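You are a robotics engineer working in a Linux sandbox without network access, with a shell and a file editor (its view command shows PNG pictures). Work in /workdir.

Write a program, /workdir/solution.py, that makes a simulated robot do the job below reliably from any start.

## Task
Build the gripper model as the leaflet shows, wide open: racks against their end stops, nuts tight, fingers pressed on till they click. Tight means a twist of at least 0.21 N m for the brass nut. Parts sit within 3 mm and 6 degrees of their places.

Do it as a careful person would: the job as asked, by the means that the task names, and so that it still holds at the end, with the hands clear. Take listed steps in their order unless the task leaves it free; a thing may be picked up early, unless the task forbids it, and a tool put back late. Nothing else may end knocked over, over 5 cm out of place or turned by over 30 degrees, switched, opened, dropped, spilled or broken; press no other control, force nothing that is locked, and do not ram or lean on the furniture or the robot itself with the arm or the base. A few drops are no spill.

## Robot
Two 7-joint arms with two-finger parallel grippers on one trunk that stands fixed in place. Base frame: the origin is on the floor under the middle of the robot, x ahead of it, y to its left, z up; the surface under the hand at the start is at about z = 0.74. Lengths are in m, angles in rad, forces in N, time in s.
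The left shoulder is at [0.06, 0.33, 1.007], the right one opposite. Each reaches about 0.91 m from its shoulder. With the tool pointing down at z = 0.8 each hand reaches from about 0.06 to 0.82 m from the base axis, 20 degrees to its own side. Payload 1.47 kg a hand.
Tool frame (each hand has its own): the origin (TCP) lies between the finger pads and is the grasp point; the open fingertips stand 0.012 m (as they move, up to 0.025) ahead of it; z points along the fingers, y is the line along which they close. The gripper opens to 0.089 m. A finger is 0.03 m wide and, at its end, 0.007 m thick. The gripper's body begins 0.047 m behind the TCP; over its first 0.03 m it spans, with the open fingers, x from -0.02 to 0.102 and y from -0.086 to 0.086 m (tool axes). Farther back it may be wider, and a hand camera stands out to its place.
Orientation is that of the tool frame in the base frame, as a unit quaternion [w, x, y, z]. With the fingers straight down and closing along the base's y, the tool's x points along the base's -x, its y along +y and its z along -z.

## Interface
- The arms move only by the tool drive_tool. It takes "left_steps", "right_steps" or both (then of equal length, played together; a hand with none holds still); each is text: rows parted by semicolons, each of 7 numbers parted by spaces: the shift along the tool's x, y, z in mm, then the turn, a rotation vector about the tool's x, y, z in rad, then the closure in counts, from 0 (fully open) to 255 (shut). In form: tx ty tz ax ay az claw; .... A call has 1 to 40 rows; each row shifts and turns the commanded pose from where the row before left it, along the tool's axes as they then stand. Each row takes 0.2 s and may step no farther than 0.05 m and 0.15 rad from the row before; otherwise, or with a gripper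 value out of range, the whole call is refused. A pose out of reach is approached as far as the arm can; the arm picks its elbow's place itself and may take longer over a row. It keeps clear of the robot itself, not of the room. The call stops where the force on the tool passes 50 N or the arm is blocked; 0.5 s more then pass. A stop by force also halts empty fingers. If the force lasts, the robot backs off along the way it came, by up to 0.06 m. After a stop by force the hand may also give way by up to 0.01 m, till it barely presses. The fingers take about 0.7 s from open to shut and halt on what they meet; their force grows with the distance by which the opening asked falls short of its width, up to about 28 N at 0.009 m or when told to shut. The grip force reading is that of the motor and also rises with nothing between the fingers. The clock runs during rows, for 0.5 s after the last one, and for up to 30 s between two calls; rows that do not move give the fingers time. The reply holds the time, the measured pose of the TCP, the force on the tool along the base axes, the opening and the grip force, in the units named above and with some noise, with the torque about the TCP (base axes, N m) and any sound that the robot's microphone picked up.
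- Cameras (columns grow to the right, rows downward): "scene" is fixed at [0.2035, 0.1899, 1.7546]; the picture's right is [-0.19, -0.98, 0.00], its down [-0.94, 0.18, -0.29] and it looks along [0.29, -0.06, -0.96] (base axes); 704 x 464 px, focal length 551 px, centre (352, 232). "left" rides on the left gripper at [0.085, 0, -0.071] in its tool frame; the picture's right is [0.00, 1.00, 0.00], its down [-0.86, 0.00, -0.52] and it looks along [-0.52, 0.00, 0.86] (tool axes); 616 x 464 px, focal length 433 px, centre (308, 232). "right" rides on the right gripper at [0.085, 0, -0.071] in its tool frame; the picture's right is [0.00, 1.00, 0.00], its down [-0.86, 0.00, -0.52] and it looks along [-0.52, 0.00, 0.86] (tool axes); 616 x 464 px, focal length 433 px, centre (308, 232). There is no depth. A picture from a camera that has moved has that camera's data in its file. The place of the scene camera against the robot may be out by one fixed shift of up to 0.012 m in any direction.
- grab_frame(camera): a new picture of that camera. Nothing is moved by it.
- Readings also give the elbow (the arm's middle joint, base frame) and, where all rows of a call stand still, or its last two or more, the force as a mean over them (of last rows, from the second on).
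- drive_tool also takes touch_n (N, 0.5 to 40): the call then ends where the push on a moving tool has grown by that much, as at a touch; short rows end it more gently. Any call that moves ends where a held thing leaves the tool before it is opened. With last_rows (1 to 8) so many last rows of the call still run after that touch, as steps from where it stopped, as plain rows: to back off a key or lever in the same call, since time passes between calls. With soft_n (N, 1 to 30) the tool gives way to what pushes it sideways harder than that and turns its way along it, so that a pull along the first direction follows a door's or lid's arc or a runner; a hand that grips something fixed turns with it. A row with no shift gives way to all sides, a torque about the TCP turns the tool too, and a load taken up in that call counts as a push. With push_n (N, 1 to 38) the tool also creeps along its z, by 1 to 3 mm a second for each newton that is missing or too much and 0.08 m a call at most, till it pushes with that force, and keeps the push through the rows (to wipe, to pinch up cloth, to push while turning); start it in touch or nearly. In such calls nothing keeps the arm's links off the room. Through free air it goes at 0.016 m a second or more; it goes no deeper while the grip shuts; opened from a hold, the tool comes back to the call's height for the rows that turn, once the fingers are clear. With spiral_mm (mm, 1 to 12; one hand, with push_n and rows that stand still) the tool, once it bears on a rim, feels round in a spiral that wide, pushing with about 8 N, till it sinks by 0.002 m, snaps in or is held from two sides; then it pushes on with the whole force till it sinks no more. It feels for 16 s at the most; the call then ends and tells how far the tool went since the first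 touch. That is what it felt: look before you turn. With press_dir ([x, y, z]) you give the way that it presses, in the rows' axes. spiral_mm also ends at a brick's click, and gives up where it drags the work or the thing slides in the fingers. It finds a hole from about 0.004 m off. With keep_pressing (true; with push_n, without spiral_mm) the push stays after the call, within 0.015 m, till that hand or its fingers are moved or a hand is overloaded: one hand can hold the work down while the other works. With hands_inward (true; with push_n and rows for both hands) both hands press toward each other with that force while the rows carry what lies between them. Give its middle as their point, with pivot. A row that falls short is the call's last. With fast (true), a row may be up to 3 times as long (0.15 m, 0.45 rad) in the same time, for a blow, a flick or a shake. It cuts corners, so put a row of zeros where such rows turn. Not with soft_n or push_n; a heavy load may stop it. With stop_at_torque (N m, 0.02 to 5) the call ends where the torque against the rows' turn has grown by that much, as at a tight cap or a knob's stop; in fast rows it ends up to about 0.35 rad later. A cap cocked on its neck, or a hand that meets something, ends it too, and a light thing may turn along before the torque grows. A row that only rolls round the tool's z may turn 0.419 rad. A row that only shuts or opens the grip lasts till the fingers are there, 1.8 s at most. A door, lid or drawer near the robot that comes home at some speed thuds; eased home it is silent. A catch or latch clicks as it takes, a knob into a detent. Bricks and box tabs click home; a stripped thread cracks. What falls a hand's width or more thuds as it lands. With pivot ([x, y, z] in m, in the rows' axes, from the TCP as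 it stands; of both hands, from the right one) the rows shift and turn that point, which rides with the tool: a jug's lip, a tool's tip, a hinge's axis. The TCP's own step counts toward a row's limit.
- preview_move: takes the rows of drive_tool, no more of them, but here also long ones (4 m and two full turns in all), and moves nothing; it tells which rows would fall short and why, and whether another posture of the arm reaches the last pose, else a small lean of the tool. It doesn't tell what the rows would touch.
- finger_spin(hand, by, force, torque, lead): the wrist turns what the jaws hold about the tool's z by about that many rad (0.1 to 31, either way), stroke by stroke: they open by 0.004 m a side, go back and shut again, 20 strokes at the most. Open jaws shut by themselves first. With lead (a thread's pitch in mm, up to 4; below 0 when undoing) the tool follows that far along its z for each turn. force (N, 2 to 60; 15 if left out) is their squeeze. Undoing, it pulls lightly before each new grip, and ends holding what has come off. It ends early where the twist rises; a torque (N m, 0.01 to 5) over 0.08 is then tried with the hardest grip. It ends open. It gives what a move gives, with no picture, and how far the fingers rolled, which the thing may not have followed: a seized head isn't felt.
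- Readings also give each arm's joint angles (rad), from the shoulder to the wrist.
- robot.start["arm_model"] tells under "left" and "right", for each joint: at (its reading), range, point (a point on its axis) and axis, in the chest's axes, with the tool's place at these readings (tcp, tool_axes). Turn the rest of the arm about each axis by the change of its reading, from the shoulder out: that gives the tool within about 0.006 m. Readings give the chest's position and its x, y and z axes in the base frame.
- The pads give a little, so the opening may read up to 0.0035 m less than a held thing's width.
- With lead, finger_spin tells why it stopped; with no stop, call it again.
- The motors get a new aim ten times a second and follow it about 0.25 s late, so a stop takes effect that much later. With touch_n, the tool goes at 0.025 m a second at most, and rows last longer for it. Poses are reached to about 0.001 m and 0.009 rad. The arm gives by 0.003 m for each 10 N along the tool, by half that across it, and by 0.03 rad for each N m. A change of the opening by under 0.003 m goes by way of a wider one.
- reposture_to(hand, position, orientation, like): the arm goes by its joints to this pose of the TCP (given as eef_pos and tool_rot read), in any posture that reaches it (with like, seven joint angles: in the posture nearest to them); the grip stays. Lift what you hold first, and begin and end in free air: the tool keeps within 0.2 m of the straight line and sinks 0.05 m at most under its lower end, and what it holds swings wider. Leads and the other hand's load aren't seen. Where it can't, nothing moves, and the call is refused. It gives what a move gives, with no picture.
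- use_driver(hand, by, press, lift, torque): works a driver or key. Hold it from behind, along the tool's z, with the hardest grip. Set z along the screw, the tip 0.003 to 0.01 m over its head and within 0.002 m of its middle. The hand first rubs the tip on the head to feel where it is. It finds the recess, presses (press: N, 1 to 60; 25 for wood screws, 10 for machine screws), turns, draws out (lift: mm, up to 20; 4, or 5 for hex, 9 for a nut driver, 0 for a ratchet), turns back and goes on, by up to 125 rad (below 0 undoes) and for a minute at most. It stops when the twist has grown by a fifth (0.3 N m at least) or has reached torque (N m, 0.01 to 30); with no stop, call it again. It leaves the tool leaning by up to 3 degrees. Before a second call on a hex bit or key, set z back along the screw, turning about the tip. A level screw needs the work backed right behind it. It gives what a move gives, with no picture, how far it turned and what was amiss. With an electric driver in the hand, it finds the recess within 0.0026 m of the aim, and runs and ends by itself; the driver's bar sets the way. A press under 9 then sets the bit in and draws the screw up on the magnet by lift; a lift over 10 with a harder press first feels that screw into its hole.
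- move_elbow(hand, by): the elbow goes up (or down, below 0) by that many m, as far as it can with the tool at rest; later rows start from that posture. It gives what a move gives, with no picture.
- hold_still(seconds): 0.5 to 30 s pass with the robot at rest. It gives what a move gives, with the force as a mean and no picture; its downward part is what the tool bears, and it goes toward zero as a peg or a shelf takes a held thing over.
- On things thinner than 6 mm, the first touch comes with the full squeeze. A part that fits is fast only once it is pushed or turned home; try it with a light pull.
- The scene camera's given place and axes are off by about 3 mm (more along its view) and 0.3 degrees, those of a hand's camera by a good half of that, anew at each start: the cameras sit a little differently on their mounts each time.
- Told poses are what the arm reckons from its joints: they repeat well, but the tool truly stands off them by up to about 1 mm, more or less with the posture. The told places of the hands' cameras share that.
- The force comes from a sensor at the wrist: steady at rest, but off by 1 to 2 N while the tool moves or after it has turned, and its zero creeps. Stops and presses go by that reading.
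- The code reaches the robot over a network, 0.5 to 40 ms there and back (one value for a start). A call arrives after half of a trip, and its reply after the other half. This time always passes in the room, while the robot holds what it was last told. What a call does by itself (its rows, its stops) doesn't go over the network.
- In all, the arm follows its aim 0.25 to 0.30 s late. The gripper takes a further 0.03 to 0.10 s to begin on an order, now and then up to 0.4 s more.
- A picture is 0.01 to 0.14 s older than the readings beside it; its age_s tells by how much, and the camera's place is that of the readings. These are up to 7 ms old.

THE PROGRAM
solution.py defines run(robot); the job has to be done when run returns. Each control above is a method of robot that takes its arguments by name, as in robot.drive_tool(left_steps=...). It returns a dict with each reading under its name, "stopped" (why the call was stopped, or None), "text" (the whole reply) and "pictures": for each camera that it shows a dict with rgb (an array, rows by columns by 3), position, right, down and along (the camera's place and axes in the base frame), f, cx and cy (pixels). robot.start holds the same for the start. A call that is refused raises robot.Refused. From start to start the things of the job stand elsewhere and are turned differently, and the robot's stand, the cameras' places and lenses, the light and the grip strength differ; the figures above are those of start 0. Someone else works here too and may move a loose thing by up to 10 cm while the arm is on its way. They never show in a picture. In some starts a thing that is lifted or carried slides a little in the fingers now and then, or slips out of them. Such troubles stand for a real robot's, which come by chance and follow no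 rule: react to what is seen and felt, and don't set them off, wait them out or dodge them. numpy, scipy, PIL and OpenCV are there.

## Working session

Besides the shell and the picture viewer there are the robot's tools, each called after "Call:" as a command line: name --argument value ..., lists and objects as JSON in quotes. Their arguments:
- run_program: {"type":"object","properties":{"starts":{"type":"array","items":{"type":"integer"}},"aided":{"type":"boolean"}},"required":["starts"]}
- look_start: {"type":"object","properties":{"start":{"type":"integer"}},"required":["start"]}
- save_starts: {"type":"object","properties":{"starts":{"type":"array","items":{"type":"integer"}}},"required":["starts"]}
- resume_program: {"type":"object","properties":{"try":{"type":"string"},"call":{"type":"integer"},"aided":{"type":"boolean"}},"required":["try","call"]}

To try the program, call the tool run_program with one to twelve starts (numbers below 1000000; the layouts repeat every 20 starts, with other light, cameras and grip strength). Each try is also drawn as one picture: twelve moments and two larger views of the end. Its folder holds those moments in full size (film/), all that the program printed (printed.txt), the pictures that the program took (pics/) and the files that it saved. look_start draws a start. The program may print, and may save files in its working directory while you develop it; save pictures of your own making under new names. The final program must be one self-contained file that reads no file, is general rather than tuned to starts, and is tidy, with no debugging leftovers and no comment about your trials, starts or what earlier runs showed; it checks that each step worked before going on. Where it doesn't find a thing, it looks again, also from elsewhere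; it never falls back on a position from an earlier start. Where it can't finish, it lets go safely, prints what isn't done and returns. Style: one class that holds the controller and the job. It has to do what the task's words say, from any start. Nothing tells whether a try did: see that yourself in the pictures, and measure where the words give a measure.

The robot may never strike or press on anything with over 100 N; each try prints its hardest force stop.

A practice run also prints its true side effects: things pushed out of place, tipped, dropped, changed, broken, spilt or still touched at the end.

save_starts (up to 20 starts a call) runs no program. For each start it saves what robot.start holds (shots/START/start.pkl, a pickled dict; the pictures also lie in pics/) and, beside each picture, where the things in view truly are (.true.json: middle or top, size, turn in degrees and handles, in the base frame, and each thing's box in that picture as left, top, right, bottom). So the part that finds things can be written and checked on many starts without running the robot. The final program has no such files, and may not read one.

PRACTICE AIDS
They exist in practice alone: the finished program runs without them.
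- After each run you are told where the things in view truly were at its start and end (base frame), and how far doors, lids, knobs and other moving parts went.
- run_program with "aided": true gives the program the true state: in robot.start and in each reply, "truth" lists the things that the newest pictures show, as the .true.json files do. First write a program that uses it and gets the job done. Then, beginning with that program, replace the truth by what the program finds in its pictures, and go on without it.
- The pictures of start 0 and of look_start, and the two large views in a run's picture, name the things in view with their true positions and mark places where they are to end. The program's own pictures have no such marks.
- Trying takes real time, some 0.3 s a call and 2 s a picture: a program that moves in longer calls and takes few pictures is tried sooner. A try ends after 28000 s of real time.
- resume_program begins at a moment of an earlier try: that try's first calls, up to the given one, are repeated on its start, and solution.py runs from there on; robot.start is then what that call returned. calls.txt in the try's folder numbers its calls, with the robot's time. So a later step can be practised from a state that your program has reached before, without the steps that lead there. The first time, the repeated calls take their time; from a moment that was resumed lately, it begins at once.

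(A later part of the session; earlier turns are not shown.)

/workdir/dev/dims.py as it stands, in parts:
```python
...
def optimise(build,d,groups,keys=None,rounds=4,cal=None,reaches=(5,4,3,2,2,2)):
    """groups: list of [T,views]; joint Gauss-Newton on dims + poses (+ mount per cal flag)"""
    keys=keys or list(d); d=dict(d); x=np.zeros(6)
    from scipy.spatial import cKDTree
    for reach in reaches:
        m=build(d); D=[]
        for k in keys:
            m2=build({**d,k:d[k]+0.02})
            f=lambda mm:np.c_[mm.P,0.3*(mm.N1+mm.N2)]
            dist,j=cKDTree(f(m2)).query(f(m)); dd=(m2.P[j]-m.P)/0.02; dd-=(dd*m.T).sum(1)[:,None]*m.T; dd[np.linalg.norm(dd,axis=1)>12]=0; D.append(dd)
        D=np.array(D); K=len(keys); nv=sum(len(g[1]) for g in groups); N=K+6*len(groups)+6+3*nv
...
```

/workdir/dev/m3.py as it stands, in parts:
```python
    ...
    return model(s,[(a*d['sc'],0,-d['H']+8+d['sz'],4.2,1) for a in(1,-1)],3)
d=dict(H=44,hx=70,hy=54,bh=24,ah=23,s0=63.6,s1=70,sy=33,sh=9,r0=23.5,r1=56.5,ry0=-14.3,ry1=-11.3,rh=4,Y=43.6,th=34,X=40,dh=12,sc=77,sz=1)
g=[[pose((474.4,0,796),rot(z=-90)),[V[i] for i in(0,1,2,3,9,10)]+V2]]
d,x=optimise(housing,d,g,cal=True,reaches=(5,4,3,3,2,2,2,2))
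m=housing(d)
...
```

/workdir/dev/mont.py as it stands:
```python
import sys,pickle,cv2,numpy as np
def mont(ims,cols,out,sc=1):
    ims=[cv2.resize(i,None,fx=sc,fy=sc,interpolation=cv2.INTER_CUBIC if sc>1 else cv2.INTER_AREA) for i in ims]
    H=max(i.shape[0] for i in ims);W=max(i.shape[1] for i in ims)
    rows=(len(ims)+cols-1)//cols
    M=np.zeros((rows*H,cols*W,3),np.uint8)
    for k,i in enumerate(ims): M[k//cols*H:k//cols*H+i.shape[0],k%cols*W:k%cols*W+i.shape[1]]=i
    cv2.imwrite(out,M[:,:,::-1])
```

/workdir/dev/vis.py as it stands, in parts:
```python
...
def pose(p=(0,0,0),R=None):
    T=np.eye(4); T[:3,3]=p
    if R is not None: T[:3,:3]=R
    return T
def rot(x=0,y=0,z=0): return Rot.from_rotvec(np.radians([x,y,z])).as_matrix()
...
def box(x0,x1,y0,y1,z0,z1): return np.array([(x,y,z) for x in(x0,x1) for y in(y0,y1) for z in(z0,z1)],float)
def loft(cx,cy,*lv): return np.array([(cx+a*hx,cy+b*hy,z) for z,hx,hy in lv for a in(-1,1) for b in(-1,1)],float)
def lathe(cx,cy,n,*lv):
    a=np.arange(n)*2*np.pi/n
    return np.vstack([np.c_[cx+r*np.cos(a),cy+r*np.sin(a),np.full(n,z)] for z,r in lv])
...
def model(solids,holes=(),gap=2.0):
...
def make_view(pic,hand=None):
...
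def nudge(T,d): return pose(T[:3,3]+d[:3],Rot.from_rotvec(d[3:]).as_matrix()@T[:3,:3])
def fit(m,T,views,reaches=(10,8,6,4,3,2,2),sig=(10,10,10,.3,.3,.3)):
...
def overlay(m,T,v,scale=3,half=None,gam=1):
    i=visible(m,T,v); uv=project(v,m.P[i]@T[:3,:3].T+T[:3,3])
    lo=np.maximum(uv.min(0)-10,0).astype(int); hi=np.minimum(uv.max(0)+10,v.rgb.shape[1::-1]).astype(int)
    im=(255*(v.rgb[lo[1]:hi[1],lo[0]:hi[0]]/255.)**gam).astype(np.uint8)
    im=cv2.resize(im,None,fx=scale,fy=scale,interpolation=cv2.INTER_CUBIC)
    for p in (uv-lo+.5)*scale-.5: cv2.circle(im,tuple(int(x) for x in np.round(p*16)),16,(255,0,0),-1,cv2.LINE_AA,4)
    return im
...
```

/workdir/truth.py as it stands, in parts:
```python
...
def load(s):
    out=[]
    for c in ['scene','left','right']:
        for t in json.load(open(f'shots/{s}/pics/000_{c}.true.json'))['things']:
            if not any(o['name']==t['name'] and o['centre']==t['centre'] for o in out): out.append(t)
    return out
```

View /workdir/v/a.png

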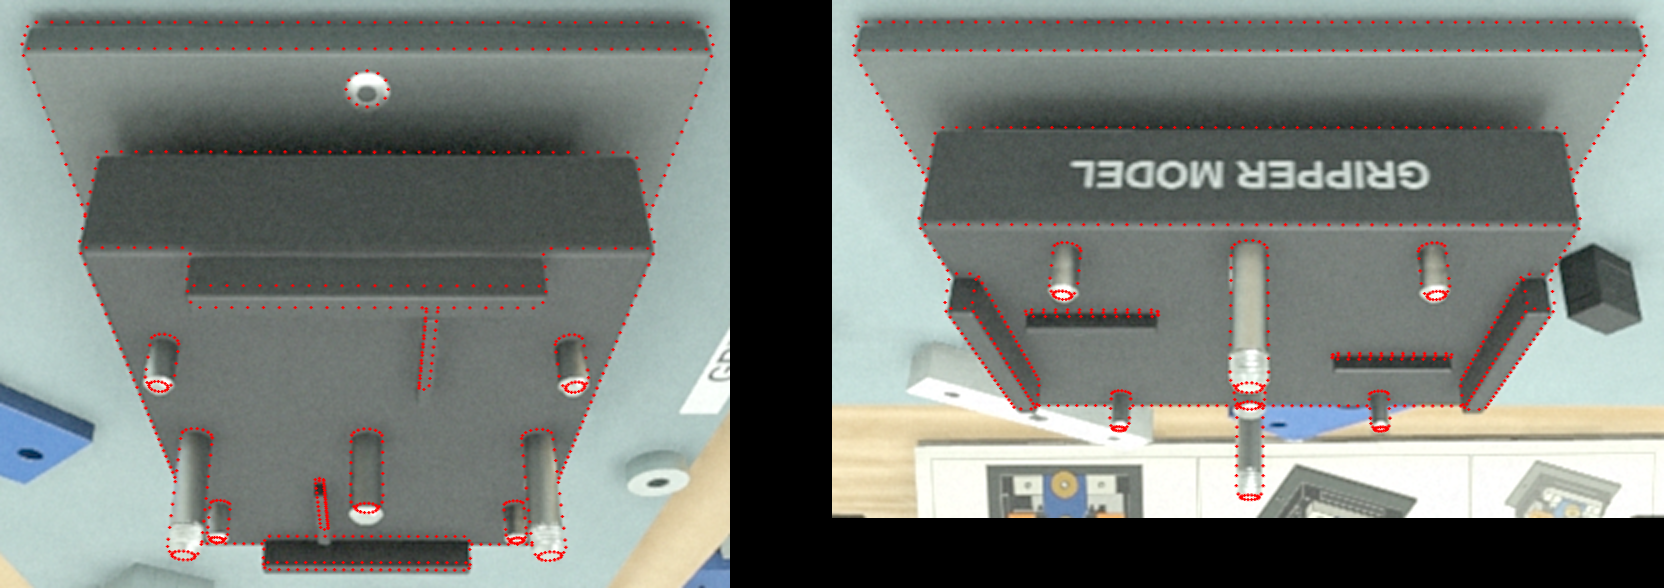

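```bash
cd /workdir/dev; sed -i 's/ah=23,s0=63.6,s1=70,sy=33,sh=9/ah=23.5,s0=63.4,s1=69.4,sy=33,sh=10/; s/rh=4,/rh=6,/; s/reaches=(5,4,3,3,2,2,2,2)/reaches=(3,3,2,2,2,2,2,2)/; s/bh=24,/bh=25.5,/; s/474.4,0,796/474.6,0.2,796.5/' m3.py
sed -i 's/keys=keys or list(d); d=dict(d); x=np.zeros(6)/keys=keys or list(d); d=dict(d); x=np.array([.28,-1.18,1.69,.00175,.0009,-.00105])*bool(cal)/' dims.py
python3 m3.py
cat > m4.py <<'E'
from vis import *
from mont import mont
from dims import optimise
np.set_printoptions(precision=2,suppress=True,linewidth=160)
V=[make_view(s['pic'],s['cam']) for s in pickle.load(open('../runs/004_start14/shots.pkl','rb'))]
x=pickle.load(open('x14.pkl','rb'))
for v in V[:33]: v.T=v.told@nudge(np.eye(4),x)
def rack(d):
    s=[box(-d['bx'],d['bx'],-d['by'],d['by'],0,d['bh']),box(-d['bx'],d['bx'],d['y1'],-d['by'],0,d['h']),box(-d['bx'],d['L'],d['y0'],d['y1'],0,d['h']),
       loft(0,0,(d['bh'],d['px'],d['py']),(d['ph']-3,d['px'],d['py']),(d['ph'],d['qx'],d['qy']))]
    for k in range(8):
        c=d['t0']+k*9.425
        s.append(np.array([(c+a*w,y,z) for a in(1,-1) for w,y in((d['w0'],d['y1']),(d['w1'],d['y2'])) for z in(0,d['h'])]))
    return model(s,(),1.5)
dr=dict(bx=9,by=10,bh=26,y1=-22,y0=-32.6,h=15.6,L=87.5,px=5,py=7,ph=35.5,qx=3.6,qy=5.5,t0=19.5,w0=3.4,w1=1.2,y2=-15.2)
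def finger(d):
    s=[box(d['x0'],d['x1'],-d['w'],d['w'],0,d['h']),box(d['x2'],d['x1'],-d['w'],d['w'],d['h'],d['h2']),
       loft((d['x1']+d['x2'])/2,0,(d['h2'],d['px'],d['py']),(d['h3'],d['px'],d['py']),(50,d['qx'],d['qy']))]
    return model(s,(),1.5)
df=dict(x0=-21,x1=21,w=11,h=16,x2=9,h2=34,px=3,py=7,h3=47,qx=2,qy=6)
def pinion(d):
    s=[lathe(0,0,24,(0,d['r']),(d['h'],d['r'])),lathe(0,0,24,(d['h'],d['hr']),(16,d['hr']))]
    for k in range(12):
        t=np.array([(r,a*w,z) for a in(1,-1) for r,w in((d['r']-.5,d['w0']),(17.5,d['w1']),(d['R'],d['w2'])) for z in(0,d['h1'])]+[(r,a*.3,d['h']) for a in(1,-1) for r in(d['r']-.5,d['R'])])
        s.append(t@rot(z=30*k).T)
    return model(s,[(0,0,16,d['hole'],1)],1.5)
dp=dict(r=14.3,h=8,hr=8,w0=2,w1=2,w2=.9,R=20.3,h1=5,hole=4.3)
nut=lambda d:model([lathe(0,0,12,(0,d['r']),(d['h'],d['r']))],[(0,0,d['h'],d['hole'],1)],1.5)
ring=lambda d:model([lathe(0,0,24,(0,d['r']),(d['h'],d['r']))],[(0,0,d['h'],d['hole'],1)],1.5)
pad=lambda d:model([box(-d['a'],d['a'],-d['b'],d['b'],0,d['h'])],(),1.5)
bar=lambda d:model([box(-d['a'],d['a'],-d['b'],d['b'],0,d['h'])],[(0,0,d['h'],d['r0'],1),(d['X'],0,d['h'],d['r1'],1),(-d['X'],0,d['h'],d['r1'],1)],1.5)
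def best(m,T,vs,yaws):
    r=[fit(m,T@pose((0,0,0),rot(z=y)),vs,sig=(5,5,1,.01,.01,.2)) for y in yaws]
    return max(r,key=lambda a:a[1])[0]
out=[]
for name,b,d,G in (('rack',rack,dr,[(pose((598,249,752),rot(z=54))@pose((-40,11.3,0)),[11,12,13,14],[0]),(pose((538,-210,752),rot(z=87))@pose((-40,11.3,0)),[37,38,39,40],[0])]),
   ('finger',finger,df,[(pose((465,262,752),rot(z=-162)),[16,17,18,19],[0,180])]),
   ('pinion',pinion,dp,[(pose((442,-187,752),rot(z=-42)),[33,34,35,36],[0,10,20])]),
   ('nut',nut,dict(r=15,h=15,hole=4.3),[(pose((363,264,752),rot(z=11)),[21,22,23],[0,10,20])]),
   ('ring',ring,dict(r=11,h=8,hole=4.3),[(pose((366,97,752)),[30,31,32],[0])]),
   ('pad',pad,dict(a=7,b=11,h=22),[(pose((514,113,752),rot(z=-36)),[24,25,26],[0])]),
   ('bar',bar,dict(a=55,b=10,h=16,r0=4.3,r1=3.3,X=40),[(pose((504,347,740),rot(z=15)),[27,28,29],[0])]),
   ('cover',bar,dict(a=54,b=24,h=8,r0=9,r1=4.5,X=43.6),[(pose((624,45,752),rot(z=-47)),[2,3,4,10],[0])])):
    print('==',name); m=b(d)
    g=[[best(m,T,[V[i] for i in I],Y),[V[i] for i in I]] for T,I,Y in G]
    d,_=optimise(b,d,g,reaches=(5,4,3,3,2,2,2)); m=b(d)
    for k in (1,2): out.append(overlay(m,g[-1][0],g[-1][1][k],2 if name in('rack','bar','cover') else 3)[:400,:500])
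mont(out[:6]+out[12:],4,'../v/a.png',.8)
E
time python3 m4.py
```

```text
H=44.05(0.03) hx=69.58(0.02) hy=53.65(0.01) bh=25.61(0.04) ah=23.00(0.07) s0=63.12(0.02) s1=69.09(0.02) sy=32.67(0.03) sh=9.79(0.03) r0=23.30(0.05) r1=55.96(0.06) ry0=-14.17(0.02) ry1=-12.01(0.02) rh=4.27(0.04) Y=43.65(0.02) th=32.64(0.05) X=40.19(0.02) dh=11.76(0.05) sc=76.58(0.08) sz=0.29(0.13)
res [0.3  0.3  0.56 0.47 0.46 0.39 0.22 0.35 0.47 0.36 0.29 0.44 0.57 0.25] mount [ 0.27 -1.41  1.37  0.51  0.89 -0.79]
[474.48   0.3  796.93] [ -0.01   0.16 -90.1 ]
== rack
bx=8.80(0.02) by=9.84(0.03) bh=24.23(0.08) y1=-21.71(0.04) y0=-32.62(0.04) h=14.98(0.07) L=88.26(0.06) px=4.46(0.04) py=5.90(0.05) ph=34.32(0.10) qx=3.22(0.03) qy=5.85(0.05) t0=19.71(0.03) w0=3.34(0.02) w1=1.38(0.02) y2=-15.09(0.04)
res [0.36 0.28 0.3  0.3  0.48 0.3  0.33 0.32] mount [ 0. -0. -0.  0.  0. -0.]
[564.34 223.76 752.95] [-0.06 -0.18 53.93]
[ 524.46 -249.71  753.33] [-0.06 -0.14 86.88]
== finger
x0=-21.27(0.87) x1=20.97(0.87) w=11.08(0.03) h=15.45(0.09) x2=9.30(0.87) h2=33.34(0.10) px=2.95(0.03) py=7.03(0.05) h3=48.50(0.12) qx=1.77(0.05) qy=5.64(0.08)
res [0.29 0.39 0.25 0.2 ] mount [-0.  0. -0. -0. -0.  0.]
[464.94 261.76 751.26] [  -0.03   -0.08 -162.17]
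== pinion
r=14.15(0.03) h=8.22(0.06) hr=7.91(0.03) w0=2.16(0.06) w1=1.96(0.04) w2=0.57(0.05) R=20.15(0.05) h1=5.59(0.12) hole=3.97(0.04)
res [1.09 0.44 0.41 0.47] mount [ 0. -0. -0.  0.  0. -0.]
[ 442.05 -186.54  755.13] [ -0.01  -0.01 -42.58]
== nut
r=15.21(0.04) h=13.99(0.24) hole=4.09(0.04)
res [0.15 0.12 0.43] mount [-0.  0.  0. -0. -0. -0.]
[362.4  264.27 752.31] [ 0.02  0.   10.35]
== ring
r=11.27(0.03) h=7.50(0.31) hole=4.07(0.04)
res [0.11 0.07 0.16] mount [-0.  0.  0. -0. -0.  0.]
[365.54  97.11 751.95] [ 0.01 -0.    0.25]
== pad
a=6.89(0.04) b=10.80(0.04) h=21.30(0.19)
res [0.59 0.16 0.31] mount [-0.  0.  0. -0. -0. -0.]
[513.53 113.25 751.45] [  0.01  -0.01 -35.73]
== bar
a=55.41(0.14) b=10.10(0.03) h=15.90(0.12) r0=4.44(0.04) r1=3.40(0.03) X=40.29(0.11)
res [0.09 0.18 0.11] mount [ 0. -0.  0.  0.  0. -0.]
[503.49 347.33 739.51] [ 0.05 -0.01 15.2 ]
== cover
a=54.08(0.11) b=24.01(0.06) h=6.84(0.10) r0=8.64(0.06) r1=4.38(0.06) X=43.43(0.12)
res [0.11 0.11 0.09 0.21] mount [-0. -0.  0. -0. -0. -0.]
[623.98  45.15 751.89] [  0.     0.01 -47.22]
real	0m7.512s
user	0m8.281s
sys	0m0.272s
```

View /workdir/v/a.png

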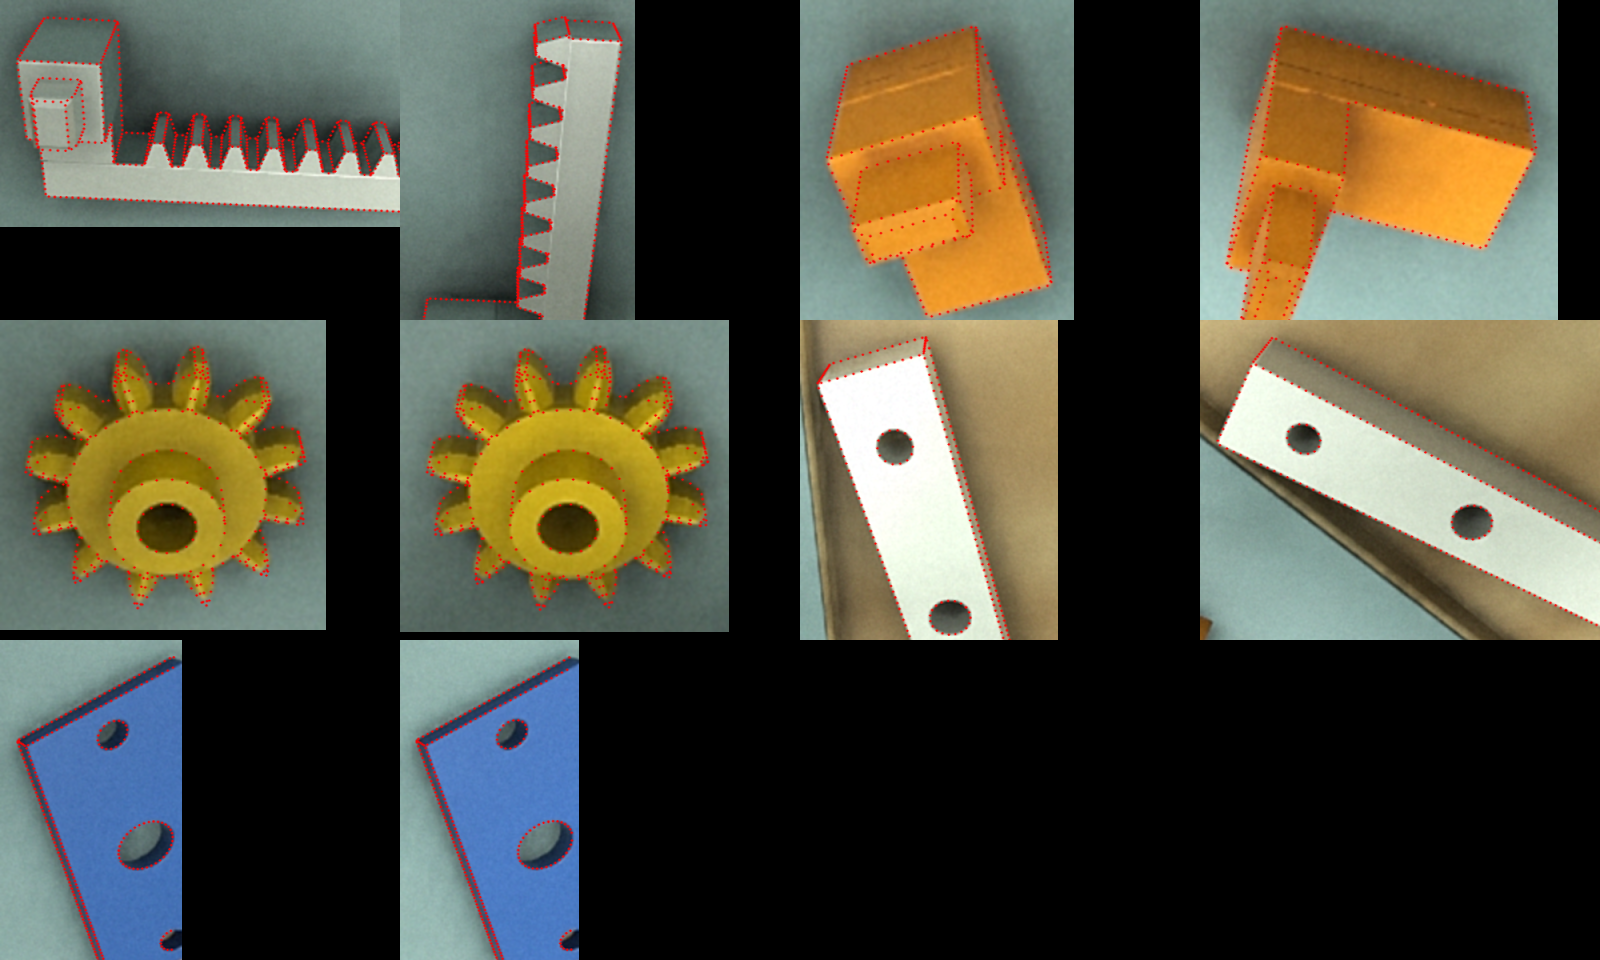

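```bash
mkdir -p /workdir/src; cd /workdir/src; cat > 00_head.py <<'E'
"""Builds the rack-and-pinion gripper model from its kit.

Parts are found by fitting the edges of their models to the hand cameras'
pictures, stood upright where they lie otherwise, and fitted in the order of
the leaflet.  Lengths are in mm, angles in degrees unless they are rotation
vectors, and poses are 4 x 4 matrices in the base frame.
"""
from itertools import product
from types import SimpleNamespace as Record

import cv2
import numpy as np
from scipy.spatial import ConvexHull
from scipy.spatial.transform import Rotation

HANDS = ("left", "right")
SIDE = {"left": 1, "right": -1}
DOWN = np.diag([-1.0, 1.0, -1.0])       # tool axes with the fingers straight down
FULL_OPEN = 88.9
CAMERA_AT = np.array([85.0, 0.0, -70.5])
CAMERA_LOOKS = np.array([-0.517, 0.0, 0.856])
PLUMB_VIEW = 31.0                       # pitch of the tool at which its camera looks straight down
TABLE_Z = 740.0
BOARD_Z = 752.0
TRAVEL_Z = 935.0


class GripperBuilder:
    """Controls the robot and does the job."""

E
cat > 10_geom.py <<'E'
    # ------------------------------------------------------------------ geometry

    @staticmethod
    def pose(at=(0, 0, 0), axes=None):
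        pose = np.eye(4)
        pose[:3, 3] = at
        if axes is not None:
            pose[:3, :3] = axes
        return pose

    @staticmethod
    def rot(x=0.0, y=0.0, z=0.0):
        return Rotation.from_rotvec(np.radians([x, y, z])).as_matrix()

    @staticmethod
    def rotvec(axes):
        return Rotation.from_matrix(axes[:3, :3]).as_rotvec()

    @staticmethod
    def apply(pose, points):
        return np.asarray(points) @ pose[:3, :3].T + pose[:3, 3]

    @staticmethod
    def unit(vector):
        return vector / (np.linalg.norm(vector, axis=-1, keepdims=True) + 1e-12)

    @staticmethod
    def angle(a, b):
        return np.degrees(np.arctan2(np.linalg.norm(np.cross(a, b)), np.dot(a, b)))

    def turned(self, x=0.0, y=0.0, z=0.0):
        return self.pose(axes=self.rot(x, y, z))

    def raised(self, pose, height):
        return self.pose((0, 0, height)) @ pose

    def nudged(self, pose, step):
        """The pose shifted by step[:3] and turned about its own origin by step[3:]."""
        return self.pose(pose[:3, 3] + step[:3], Rotation.from_rotvec(step[3:]).as_matrix() @ pose[:3, :3])

    def swing(self, a, b):
        """The shortest rotation that takes direction a to direction b."""
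        return self.rot(*(self.unit(np.cross(a, b) + [1e-9, 0, 0]) * self.angle(a, b)))

    @staticmethod
    def box(x0, x1, y0, y1, z0, z1):
        return np.array(list(product((x0, x1), (y0, y1), (z0, z1))), float)

    @staticmethod
    def loft(x, *levels):
        """Rectangular sections (z, half length, half width) centred on (x, 0)."""
        return np.array([(x + a * dx, b * dy, z) for z, dx, dy in levels for a in (-1, 1) for b in (-1, 1)], float)

    @staticmethod
    def lathe(x, y, sides, *levels):
        """Round sections (z, radius) centred on (x, y)."""
        turn = np.arange(sides) * 2 * np.pi / sides
        return np.array([(x + r * np.cos(a), y + r * np.sin(a), z) for z, r in levels for a in turn])

    @staticmethod
    def faces(corners):
        """The face planes (normal, offset) of a convex solid; inside is negative."""
        planes = ConvexHull(corners).equations
        return planes[np.unique(planes.round(3) + 0.0, axis=0, return_index=True)[1]]

    @staticmethod
    def placed(solids, pose):
        back = np.linalg.inv(pose)
        return [planes @ back for planes in solids]

    @staticmethod
    def distance(points, planes):
        """How far points lie outside a convex solid, at the least."""
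        return (points @ planes[:, :3].T + planes[:, 3]).max(-1)

    @staticmethod
    def hidden(points, eye, solids):
        """Which points a solid hides from the eye."""
        result = np.zeros(len(points), bool)
        for planes in solids:
            near = (points @ planes[:, :3].T + planes[:, 3] + 0.15).astype(np.float32)
            far = (eye @ planes[:, :3].T + planes[:, 3] + 0.15).astype(np.float32)
            cross = near / (near - far + 1e-9)
            enter = np.where(near > 0, np.where(far > 0, 2, cross), 0).max(1)
            leave = np.where((near <= 0) & (far > 0), cross, 1).min(1)
            result |= enter < leave
        return result

E
cat > 30_motion.py <<'E'
    # -------------------------------------------------------------------- motion

    def take(self, reply):
        """Keeps the readings of a reply."""
        self.reading = reply
        for hand in HANDS:
            w, x, y, z = reply[hand + "_tool_rot"]
            axes = Rotation.from_quat([x, y, z, w]).as_matrix()
            self.tool[hand] = self.pose(np.array(reply[hand + "_eef_pos"]) * 1000, axes)
        return reply

    def width(self, hand):
        return self.reading[hand + "_width"] * 1000

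    def force(self, hand):
        return np.array(self.reading[hand + "_wrist_force"])

    def pointing(self, heading, pitch=0.0):
        """Tool axes; at heading 0 the camera is on the robot's side of the fingers."""
        return self.rot(z=heading) @ self.rot(y=pitch) @ DOWN

    def twist(self, hand, pose):
        """Splits a tool pose into a lean and a heading, and tells the wrist's winding there."""
        lean = self.swing([0, 0, -1], pose[:3, 2])
        flat = lean.T @ pose[:3, :3] @ DOWN
        heading = np.degrees(np.arctan2(flat[1, 0], flat[0, 0]))
        bearing = np.degrees(np.arctan2(pose[1, 3] - 330 * SIDE[hand], pose[0, 3] - 60))
        return self.rotvec(lean), heading, (SIDE[hand] * (heading - bearing) + 30) % 360 - 30

    def leg(self, hand, start, end, winding, pace):
        """Poses along a straight line, turning the way that the wrist can follow."""
        lean0, heading0, wound0 = self.twist(hand, start)
        lean1, heading1, wound1 = self.twist(hand, end)
        wound0 += 360 * round((winding - wound0) / 360)
        for other in (wound1 - 360, wound1 + 360):
            if -45 < other < 345 and abs(other - wound0) < abs(wound1 - wound0):
                wound1 = other
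        turn = heading1 - heading0
        turn += 360 * round((SIDE[hand] * (wound1 - wound0) - turn) / 360)
        shift = end[:3, 3] - start[:3, 3]
        sweep = np.hypot(np.radians(turn), np.linalg.norm(lean1 - lean0))
        count = int(np.ceil(max(np.linalg.norm(shift) / pace, sweep / 0.125, 1)))
        poses = []
        for part in np.arange(1, count + 1) / count:
            lean = Rotation.from_rotvec(lean0 + part * (lean1 - lean0)).as_matrix()
            poses.append(self.pose(start[:3, 3] + part * shift, lean @ self.pointing(heading0 + part * turn)))
        return poses, wound1

    def path(self, hand, stations, pace=40.0):
        poses = [self.aim[hand]]
        winding = 180 + np.degrees(self.reading[hand + "_joint angles"][6])
        for station in stations:
            more, winding = self.leg(hand, poses[-1], station, winding, pace)
            poses += more
        return poses[1:]

    def rows(self, hand, poses):
        rows, last = [], self.aim[hand]
        for pose in poses:
            step = np.linalg.inv(last) @ pose
            numbers = [f"{value:.5f}" for value in (*step[:3, 3], *self.rotvec(step))]
            rows.append(" ".join(numbers + [str(self.claw[hand])]))
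            last = pose
        return "; ".join(rows)

    def drive(self, hand, poses, **options):
        """Drives through the poses and returns why it stopped, if it did."""
        for first in range(0, len(poses), 40):
            batch = poses[first:first + 40]
            reply = self.take(self.robot.drive_tool(**{hand + "_steps": self.rows(hand, batch)}, **options))
            self.aim[hand] = batch[-1]
            if reply["stopped"] or options.keys() & {"push_n", "soft_n"}:
                self.aim[hand] = self.tool[hand]
            if reply["stopped"]:
                return reply["stopped"]
        return None

    def miss(self, hand, goal):
        """How far the tool is from a pose, counting its turn at a lever of 100 mm."""
        error = np.linalg.inv(goal) @ self.tool[hand]
        return max(np.linalg.norm(error[:3, 3]), 100 * np.linalg.norm(self.rotvec(error)))

    def move(self, hand, *stations, pace=40.0):
        """Moves through free air and comes to rest at the last station."""
        goal = stations[-1]
        for _ in range(2):
            stop = self.drive(hand, self.path(hand, stations, pace) + [goal])
            if stop:
                raise RuntimeError(f"the {hand} hand was {stop}")
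            self.aim[hand] = self.tool[hand] if self.miss(hand, goal) > 0.9 else goal
            if self.miss(hand, goal) < 2.5:
                return
            stations = [goal]
        raise RuntimeError(f"the {hand} hand fell short of its goal")

    def set_opening(self, hand, opening):
        self.claw[hand] = int(np.clip(round(255 * (1 - opening / FULL_OPEN)), 0, 255))
        self.drive(hand, [self.aim[hand]])

    def view_pose(self, point, heading, pitch, distance):
        """The tool pose at which the camera looks at a point from a distance."""
        axes = self.pointing(heading, pitch)
        return self.pose(point - axes @ (CAMERA_AT + distance * CAMERA_LOOKS), axes)

E
cat > ../dev/build.py <<'E'
import sys,glob
src=''.join(open(f).read() for f in sorted(glob.glob('/workdir/src/[0-9]*.py')))
for f in sys.argv[1:]: src+='\n'+open(f).read()
open('/workdir/solution.py','w').write(src)
compile(src,'solution.py','exec')
E
cat > ../dev/x_survey.py <<'E'
import pickle
def run(robot):
    b=GripperBuilder(); b.robot=robot; b.tool={}; b.take(robot.start); b.aim=dict(b.tool); b.claw={h:0 for h in HANDS}
    shots=[]; things={}
    def note(o):
        for t in o.get('truth') or []: things[(t['name'],tuple(t['centre']))]=t
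    def snap(h,tag):
        o=robot.grab_frame(camera=h); note(o); shots.append(dict(tag=tag,cam=h,pic=o['pictures'][h],tool=b.tool[h],width=b.width(h)))
    note(robot.start)
    park={h:b.pose((350,SIDE[h]*420,1080),DOWN) for h in HANDS}
    for h in HANDS: b.move(h,park[h])
    for h in HANDS:
        b.move(h,b.view_pose(np.array([470,50+SIDE[h]*190,BOARD_Z]),0,PLUMB_VIEW,480)); snap(h,'first')
        B=np.array([t for k,t in things.items() if 'board' in k[0]][0]['centre'])*1000
        for y in (100,300):
            b.move(h,b.view_pose(np.array([B[0],B[1]+SIDE[h]*y,BOARD_Z]),0,PLUMB_VIEW,400)); snap(h,'survey')
        print(h,b.reading[h+'_joint angles'])
        b.move(h,park[h])
    pickle.dump(dict(shots=shots,things=list(things.values())),open('shots.pkl','wb'))
E
cd /workdir; python3 dev/build.py dev/x_survey.py
```

```text
(no output)
```

Call:
run_program --starts '[21]' --aided true

```text
start 21: the program crashed; ended at 17 s after 11 calls; force stops 0; side effects: none; picture: runs/006_start21/film.png
truly, at the start (base frame, m): gripper housing middle [0.485, 0.048, 0.791], turned -80.0 degrees; thrust ring middle [0.39, 0.268, 0.756], turned 5.0 degrees; pinion middle [0.561, -0.279, 0.756], turned 93.0 degrees; cover plate middle [0.271, 0.158, 0.756], turned 28.0 degrees; guide bar middle [0.463, 0.2, 0.76], turned 22.0 degrees; gear rack middle [0.476, 0.313, 0.77], turned -11.0 degrees; finger pad middle [0.367, 0.11, 0.763], turned 151.0 degrees; guide bar middle [0.271, -0.323, 0.76], turned 88.0 degrees; gear rack middle [0.445, -0.245, 0.77], turned -89.0 degrees; finger pad middle [0.272, -0.05, 0.763], turned -162.0 degrees; brass nut middle [0.293, 0.335, 0.755], turned 3.0 degrees; gripper finger middle [0.376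, 0.359, 0.751], turned 172.0 degrees; brass nut middle [0.295, -0.192, 0.759], turned 75.0 degrees; gripper finger middle [0.363, -0.261, 0.777], turned -84.0 degrees; gripper kit board middle [0.4, 0.0, 0.746], turned -90.0 degrees; yellow plug middle [0.477, 0.377, 0.746], turned -11.0 degrees
truly, at the end (base frame, m): gripper housing middle [0.485, 0.048, 0.791], turned -80.0 degrees; thrust ring middle [0.39, 0.268, 0.756], turned 5.0 degrees; pinion middle [0.561, -0.279, 0.756], turned 93.0 degrees; cover plate middle [0.271, 0.158, 0.756], turned 28.0 degrees; guide bar middle [0.463, 0.2, 0.76], turned 22.0 degrees; gear rack middle [0.476, 0.313, 0.77], turned -11.0 degrees; finger pad middle [0.367, 0.11, 0.763], turned 151.0 degrees; guide bar middle [0.271, -0.323, 0.76], turned 88.0 degrees; gear rack middle [0.445, -0.245, 0.77], turned -89.0 degrees; finger pad middle [0.272, -0.05, 0.763], turned -162.0 degrees; brass nut middle [0.293, 0.335, 0.755], turned 3.0 degrees; gripper finger middle [0.376, 0.359, 0.751], turned 172.0 degrees; brass nut middle [0.295, -0.192, 0.759], turned 75.0 degrees; gripper finger middle [0.363, -0.261, 0.777], turned -84.0 degrees; yellow plug middle [0.477, 0.377, 0.746], turned -11.0 degrees; yellow plug middle [0.512, 0.377, 0.746], turned -42.0 degrees
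left [2.07, -0.375, -1.791, 1.644, -0.194, 1.937, -2.803]
Traceback (most recent call last):
  File "solution.py", line 236, in run
    b.move(h,b.view_pose(np.array([470,50+SIDE[h]*190,BOARD_Z]),0,PLUMB_VIEW,480)); snap(h,'first')
    ~~~~~~^^^^^^^^^^^^^^^^^^^^^^^^^^^^^^^^^^^^^^^^^^^^^^^^^^^^^^^^^^^^^^^^^^^^^^^^
  File "solution.py", line 212, in move
    raise RuntimeError(f"the {hand} hand fell short of its goal")
RuntimeError: the right hand fell short of its goal
```

```bash
cd /workdir; sed -i 's/,0,PLUMB_VIEW/,180,PLUMB_VIEW/g; s/park={h:b.pose((350,SIDE\[h\]\*420,1080),DOWN)/park={h:b.pose((330,SIDE[h]*450,1060),b.pointing(SIDE[h]*150))/' dev/x_survey.py; python3 dev/build.py dev/x_survey.py
```

```text
(no output)
```

Call:
run_program --starts '[21]' --aided true

```text
start 21: the program ran to its end; ended at 26 s after 16 calls; force stops 0; side effects: none; picture: runs/007_start21/film.png
truly, at the start (base frame, m): gripper housing middle [0.485, 0.048, 0.791], turned -80.0 degrees; thrust ring middle [0.39, 0.268, 0.756], turned 5.0 degrees; pinion middle [0.561, -0.279, 0.756], turned 93.0 degrees; cover plate middle [0.271, 0.158, 0.756], turned 28.0 degrees; guide bar middle [0.463, 0.2, 0.76], turned 22.0 degrees; gear rack middle [0.476, 0.313, 0.77], turned -11.0 degrees; finger pad middle [0.367, 0.11, 0.763], turned 151.0 degrees; guide bar middle [0.271, -0.323, 0.76], turned 88.0 degrees; gear rack middle [0.445, -0.245, 0.77], turned -89.0 degrees; finger pad middle [0.272, -0.05, 0.763], turned -162.0 degrees; brass nut middle [0.293, 0.335, 0.755], turned 3.0 degrees; gripper finger middle [0.376, 0.359, 0.751], turned 172.0 degrees; brass nut middle [0.295, -0.192, 0.759], turned 75.0 degrees; gripper finger middle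 [0.363, -0.261, 0.777], turned -84.0 degrees; gripper kit board middle [0.4, 0.0, 0.746], turned -90.0 degrees; yellow plug middle [0.477, 0.377, 0.746], turned -11.0 degrees
truly, at the end (base frame, m): gripper housing middle [0.485, 0.048, 0.791], turned -80.0 degrees; thrust ring middle [0.39, 0.268, 0.756], turned 5.0 degrees; pinion middle [0.561, -0.279, 0.756], turned 93.0 degrees; cover plate middle [0.271, 0.158, 0.756], turned 28.0 degrees; guide bar middle [0.463, 0.2, 0.76], turned 22.0 degrees; gear rack middle [0.476, 0.313, 0.77], turned -11.0 degrees; finger pad middle [0.367, 0.11, 0.763], turned 151.0 degrees; guide bar middle [0.271, -0.323, 0.76], turned 88.0 degrees; gear rack middle [0.445, -0.245, 0.77], turned -89.0 degrees; finger pad middle [0.272, -0.05, 0.763], turned -162.0 degrees; brass nut middle [0.293, 0.335, 0.755], turned 3.0 degrees; gripper finger middle [0.376, 0.359, 0.751], turned 172.0 degrees; brass nut middle [0.295, -0.192, 0.759], turned 75.0 degrees; gripper finger middle [0.363, -0.261, 0.777], turned -84.0 degrees; yellow plug middle [0.477, 0.377, 0.746], turned -11.0 degrees; yellow lead middle [0.495, 0.495, 0.742]
left [-0.082, -1.107, 0.169, 2.789, 0.169, 0.915, -0.03]
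right [0.349, -1.107, -0.154, 2.787, -0.323, 0.941, 0.365]
```

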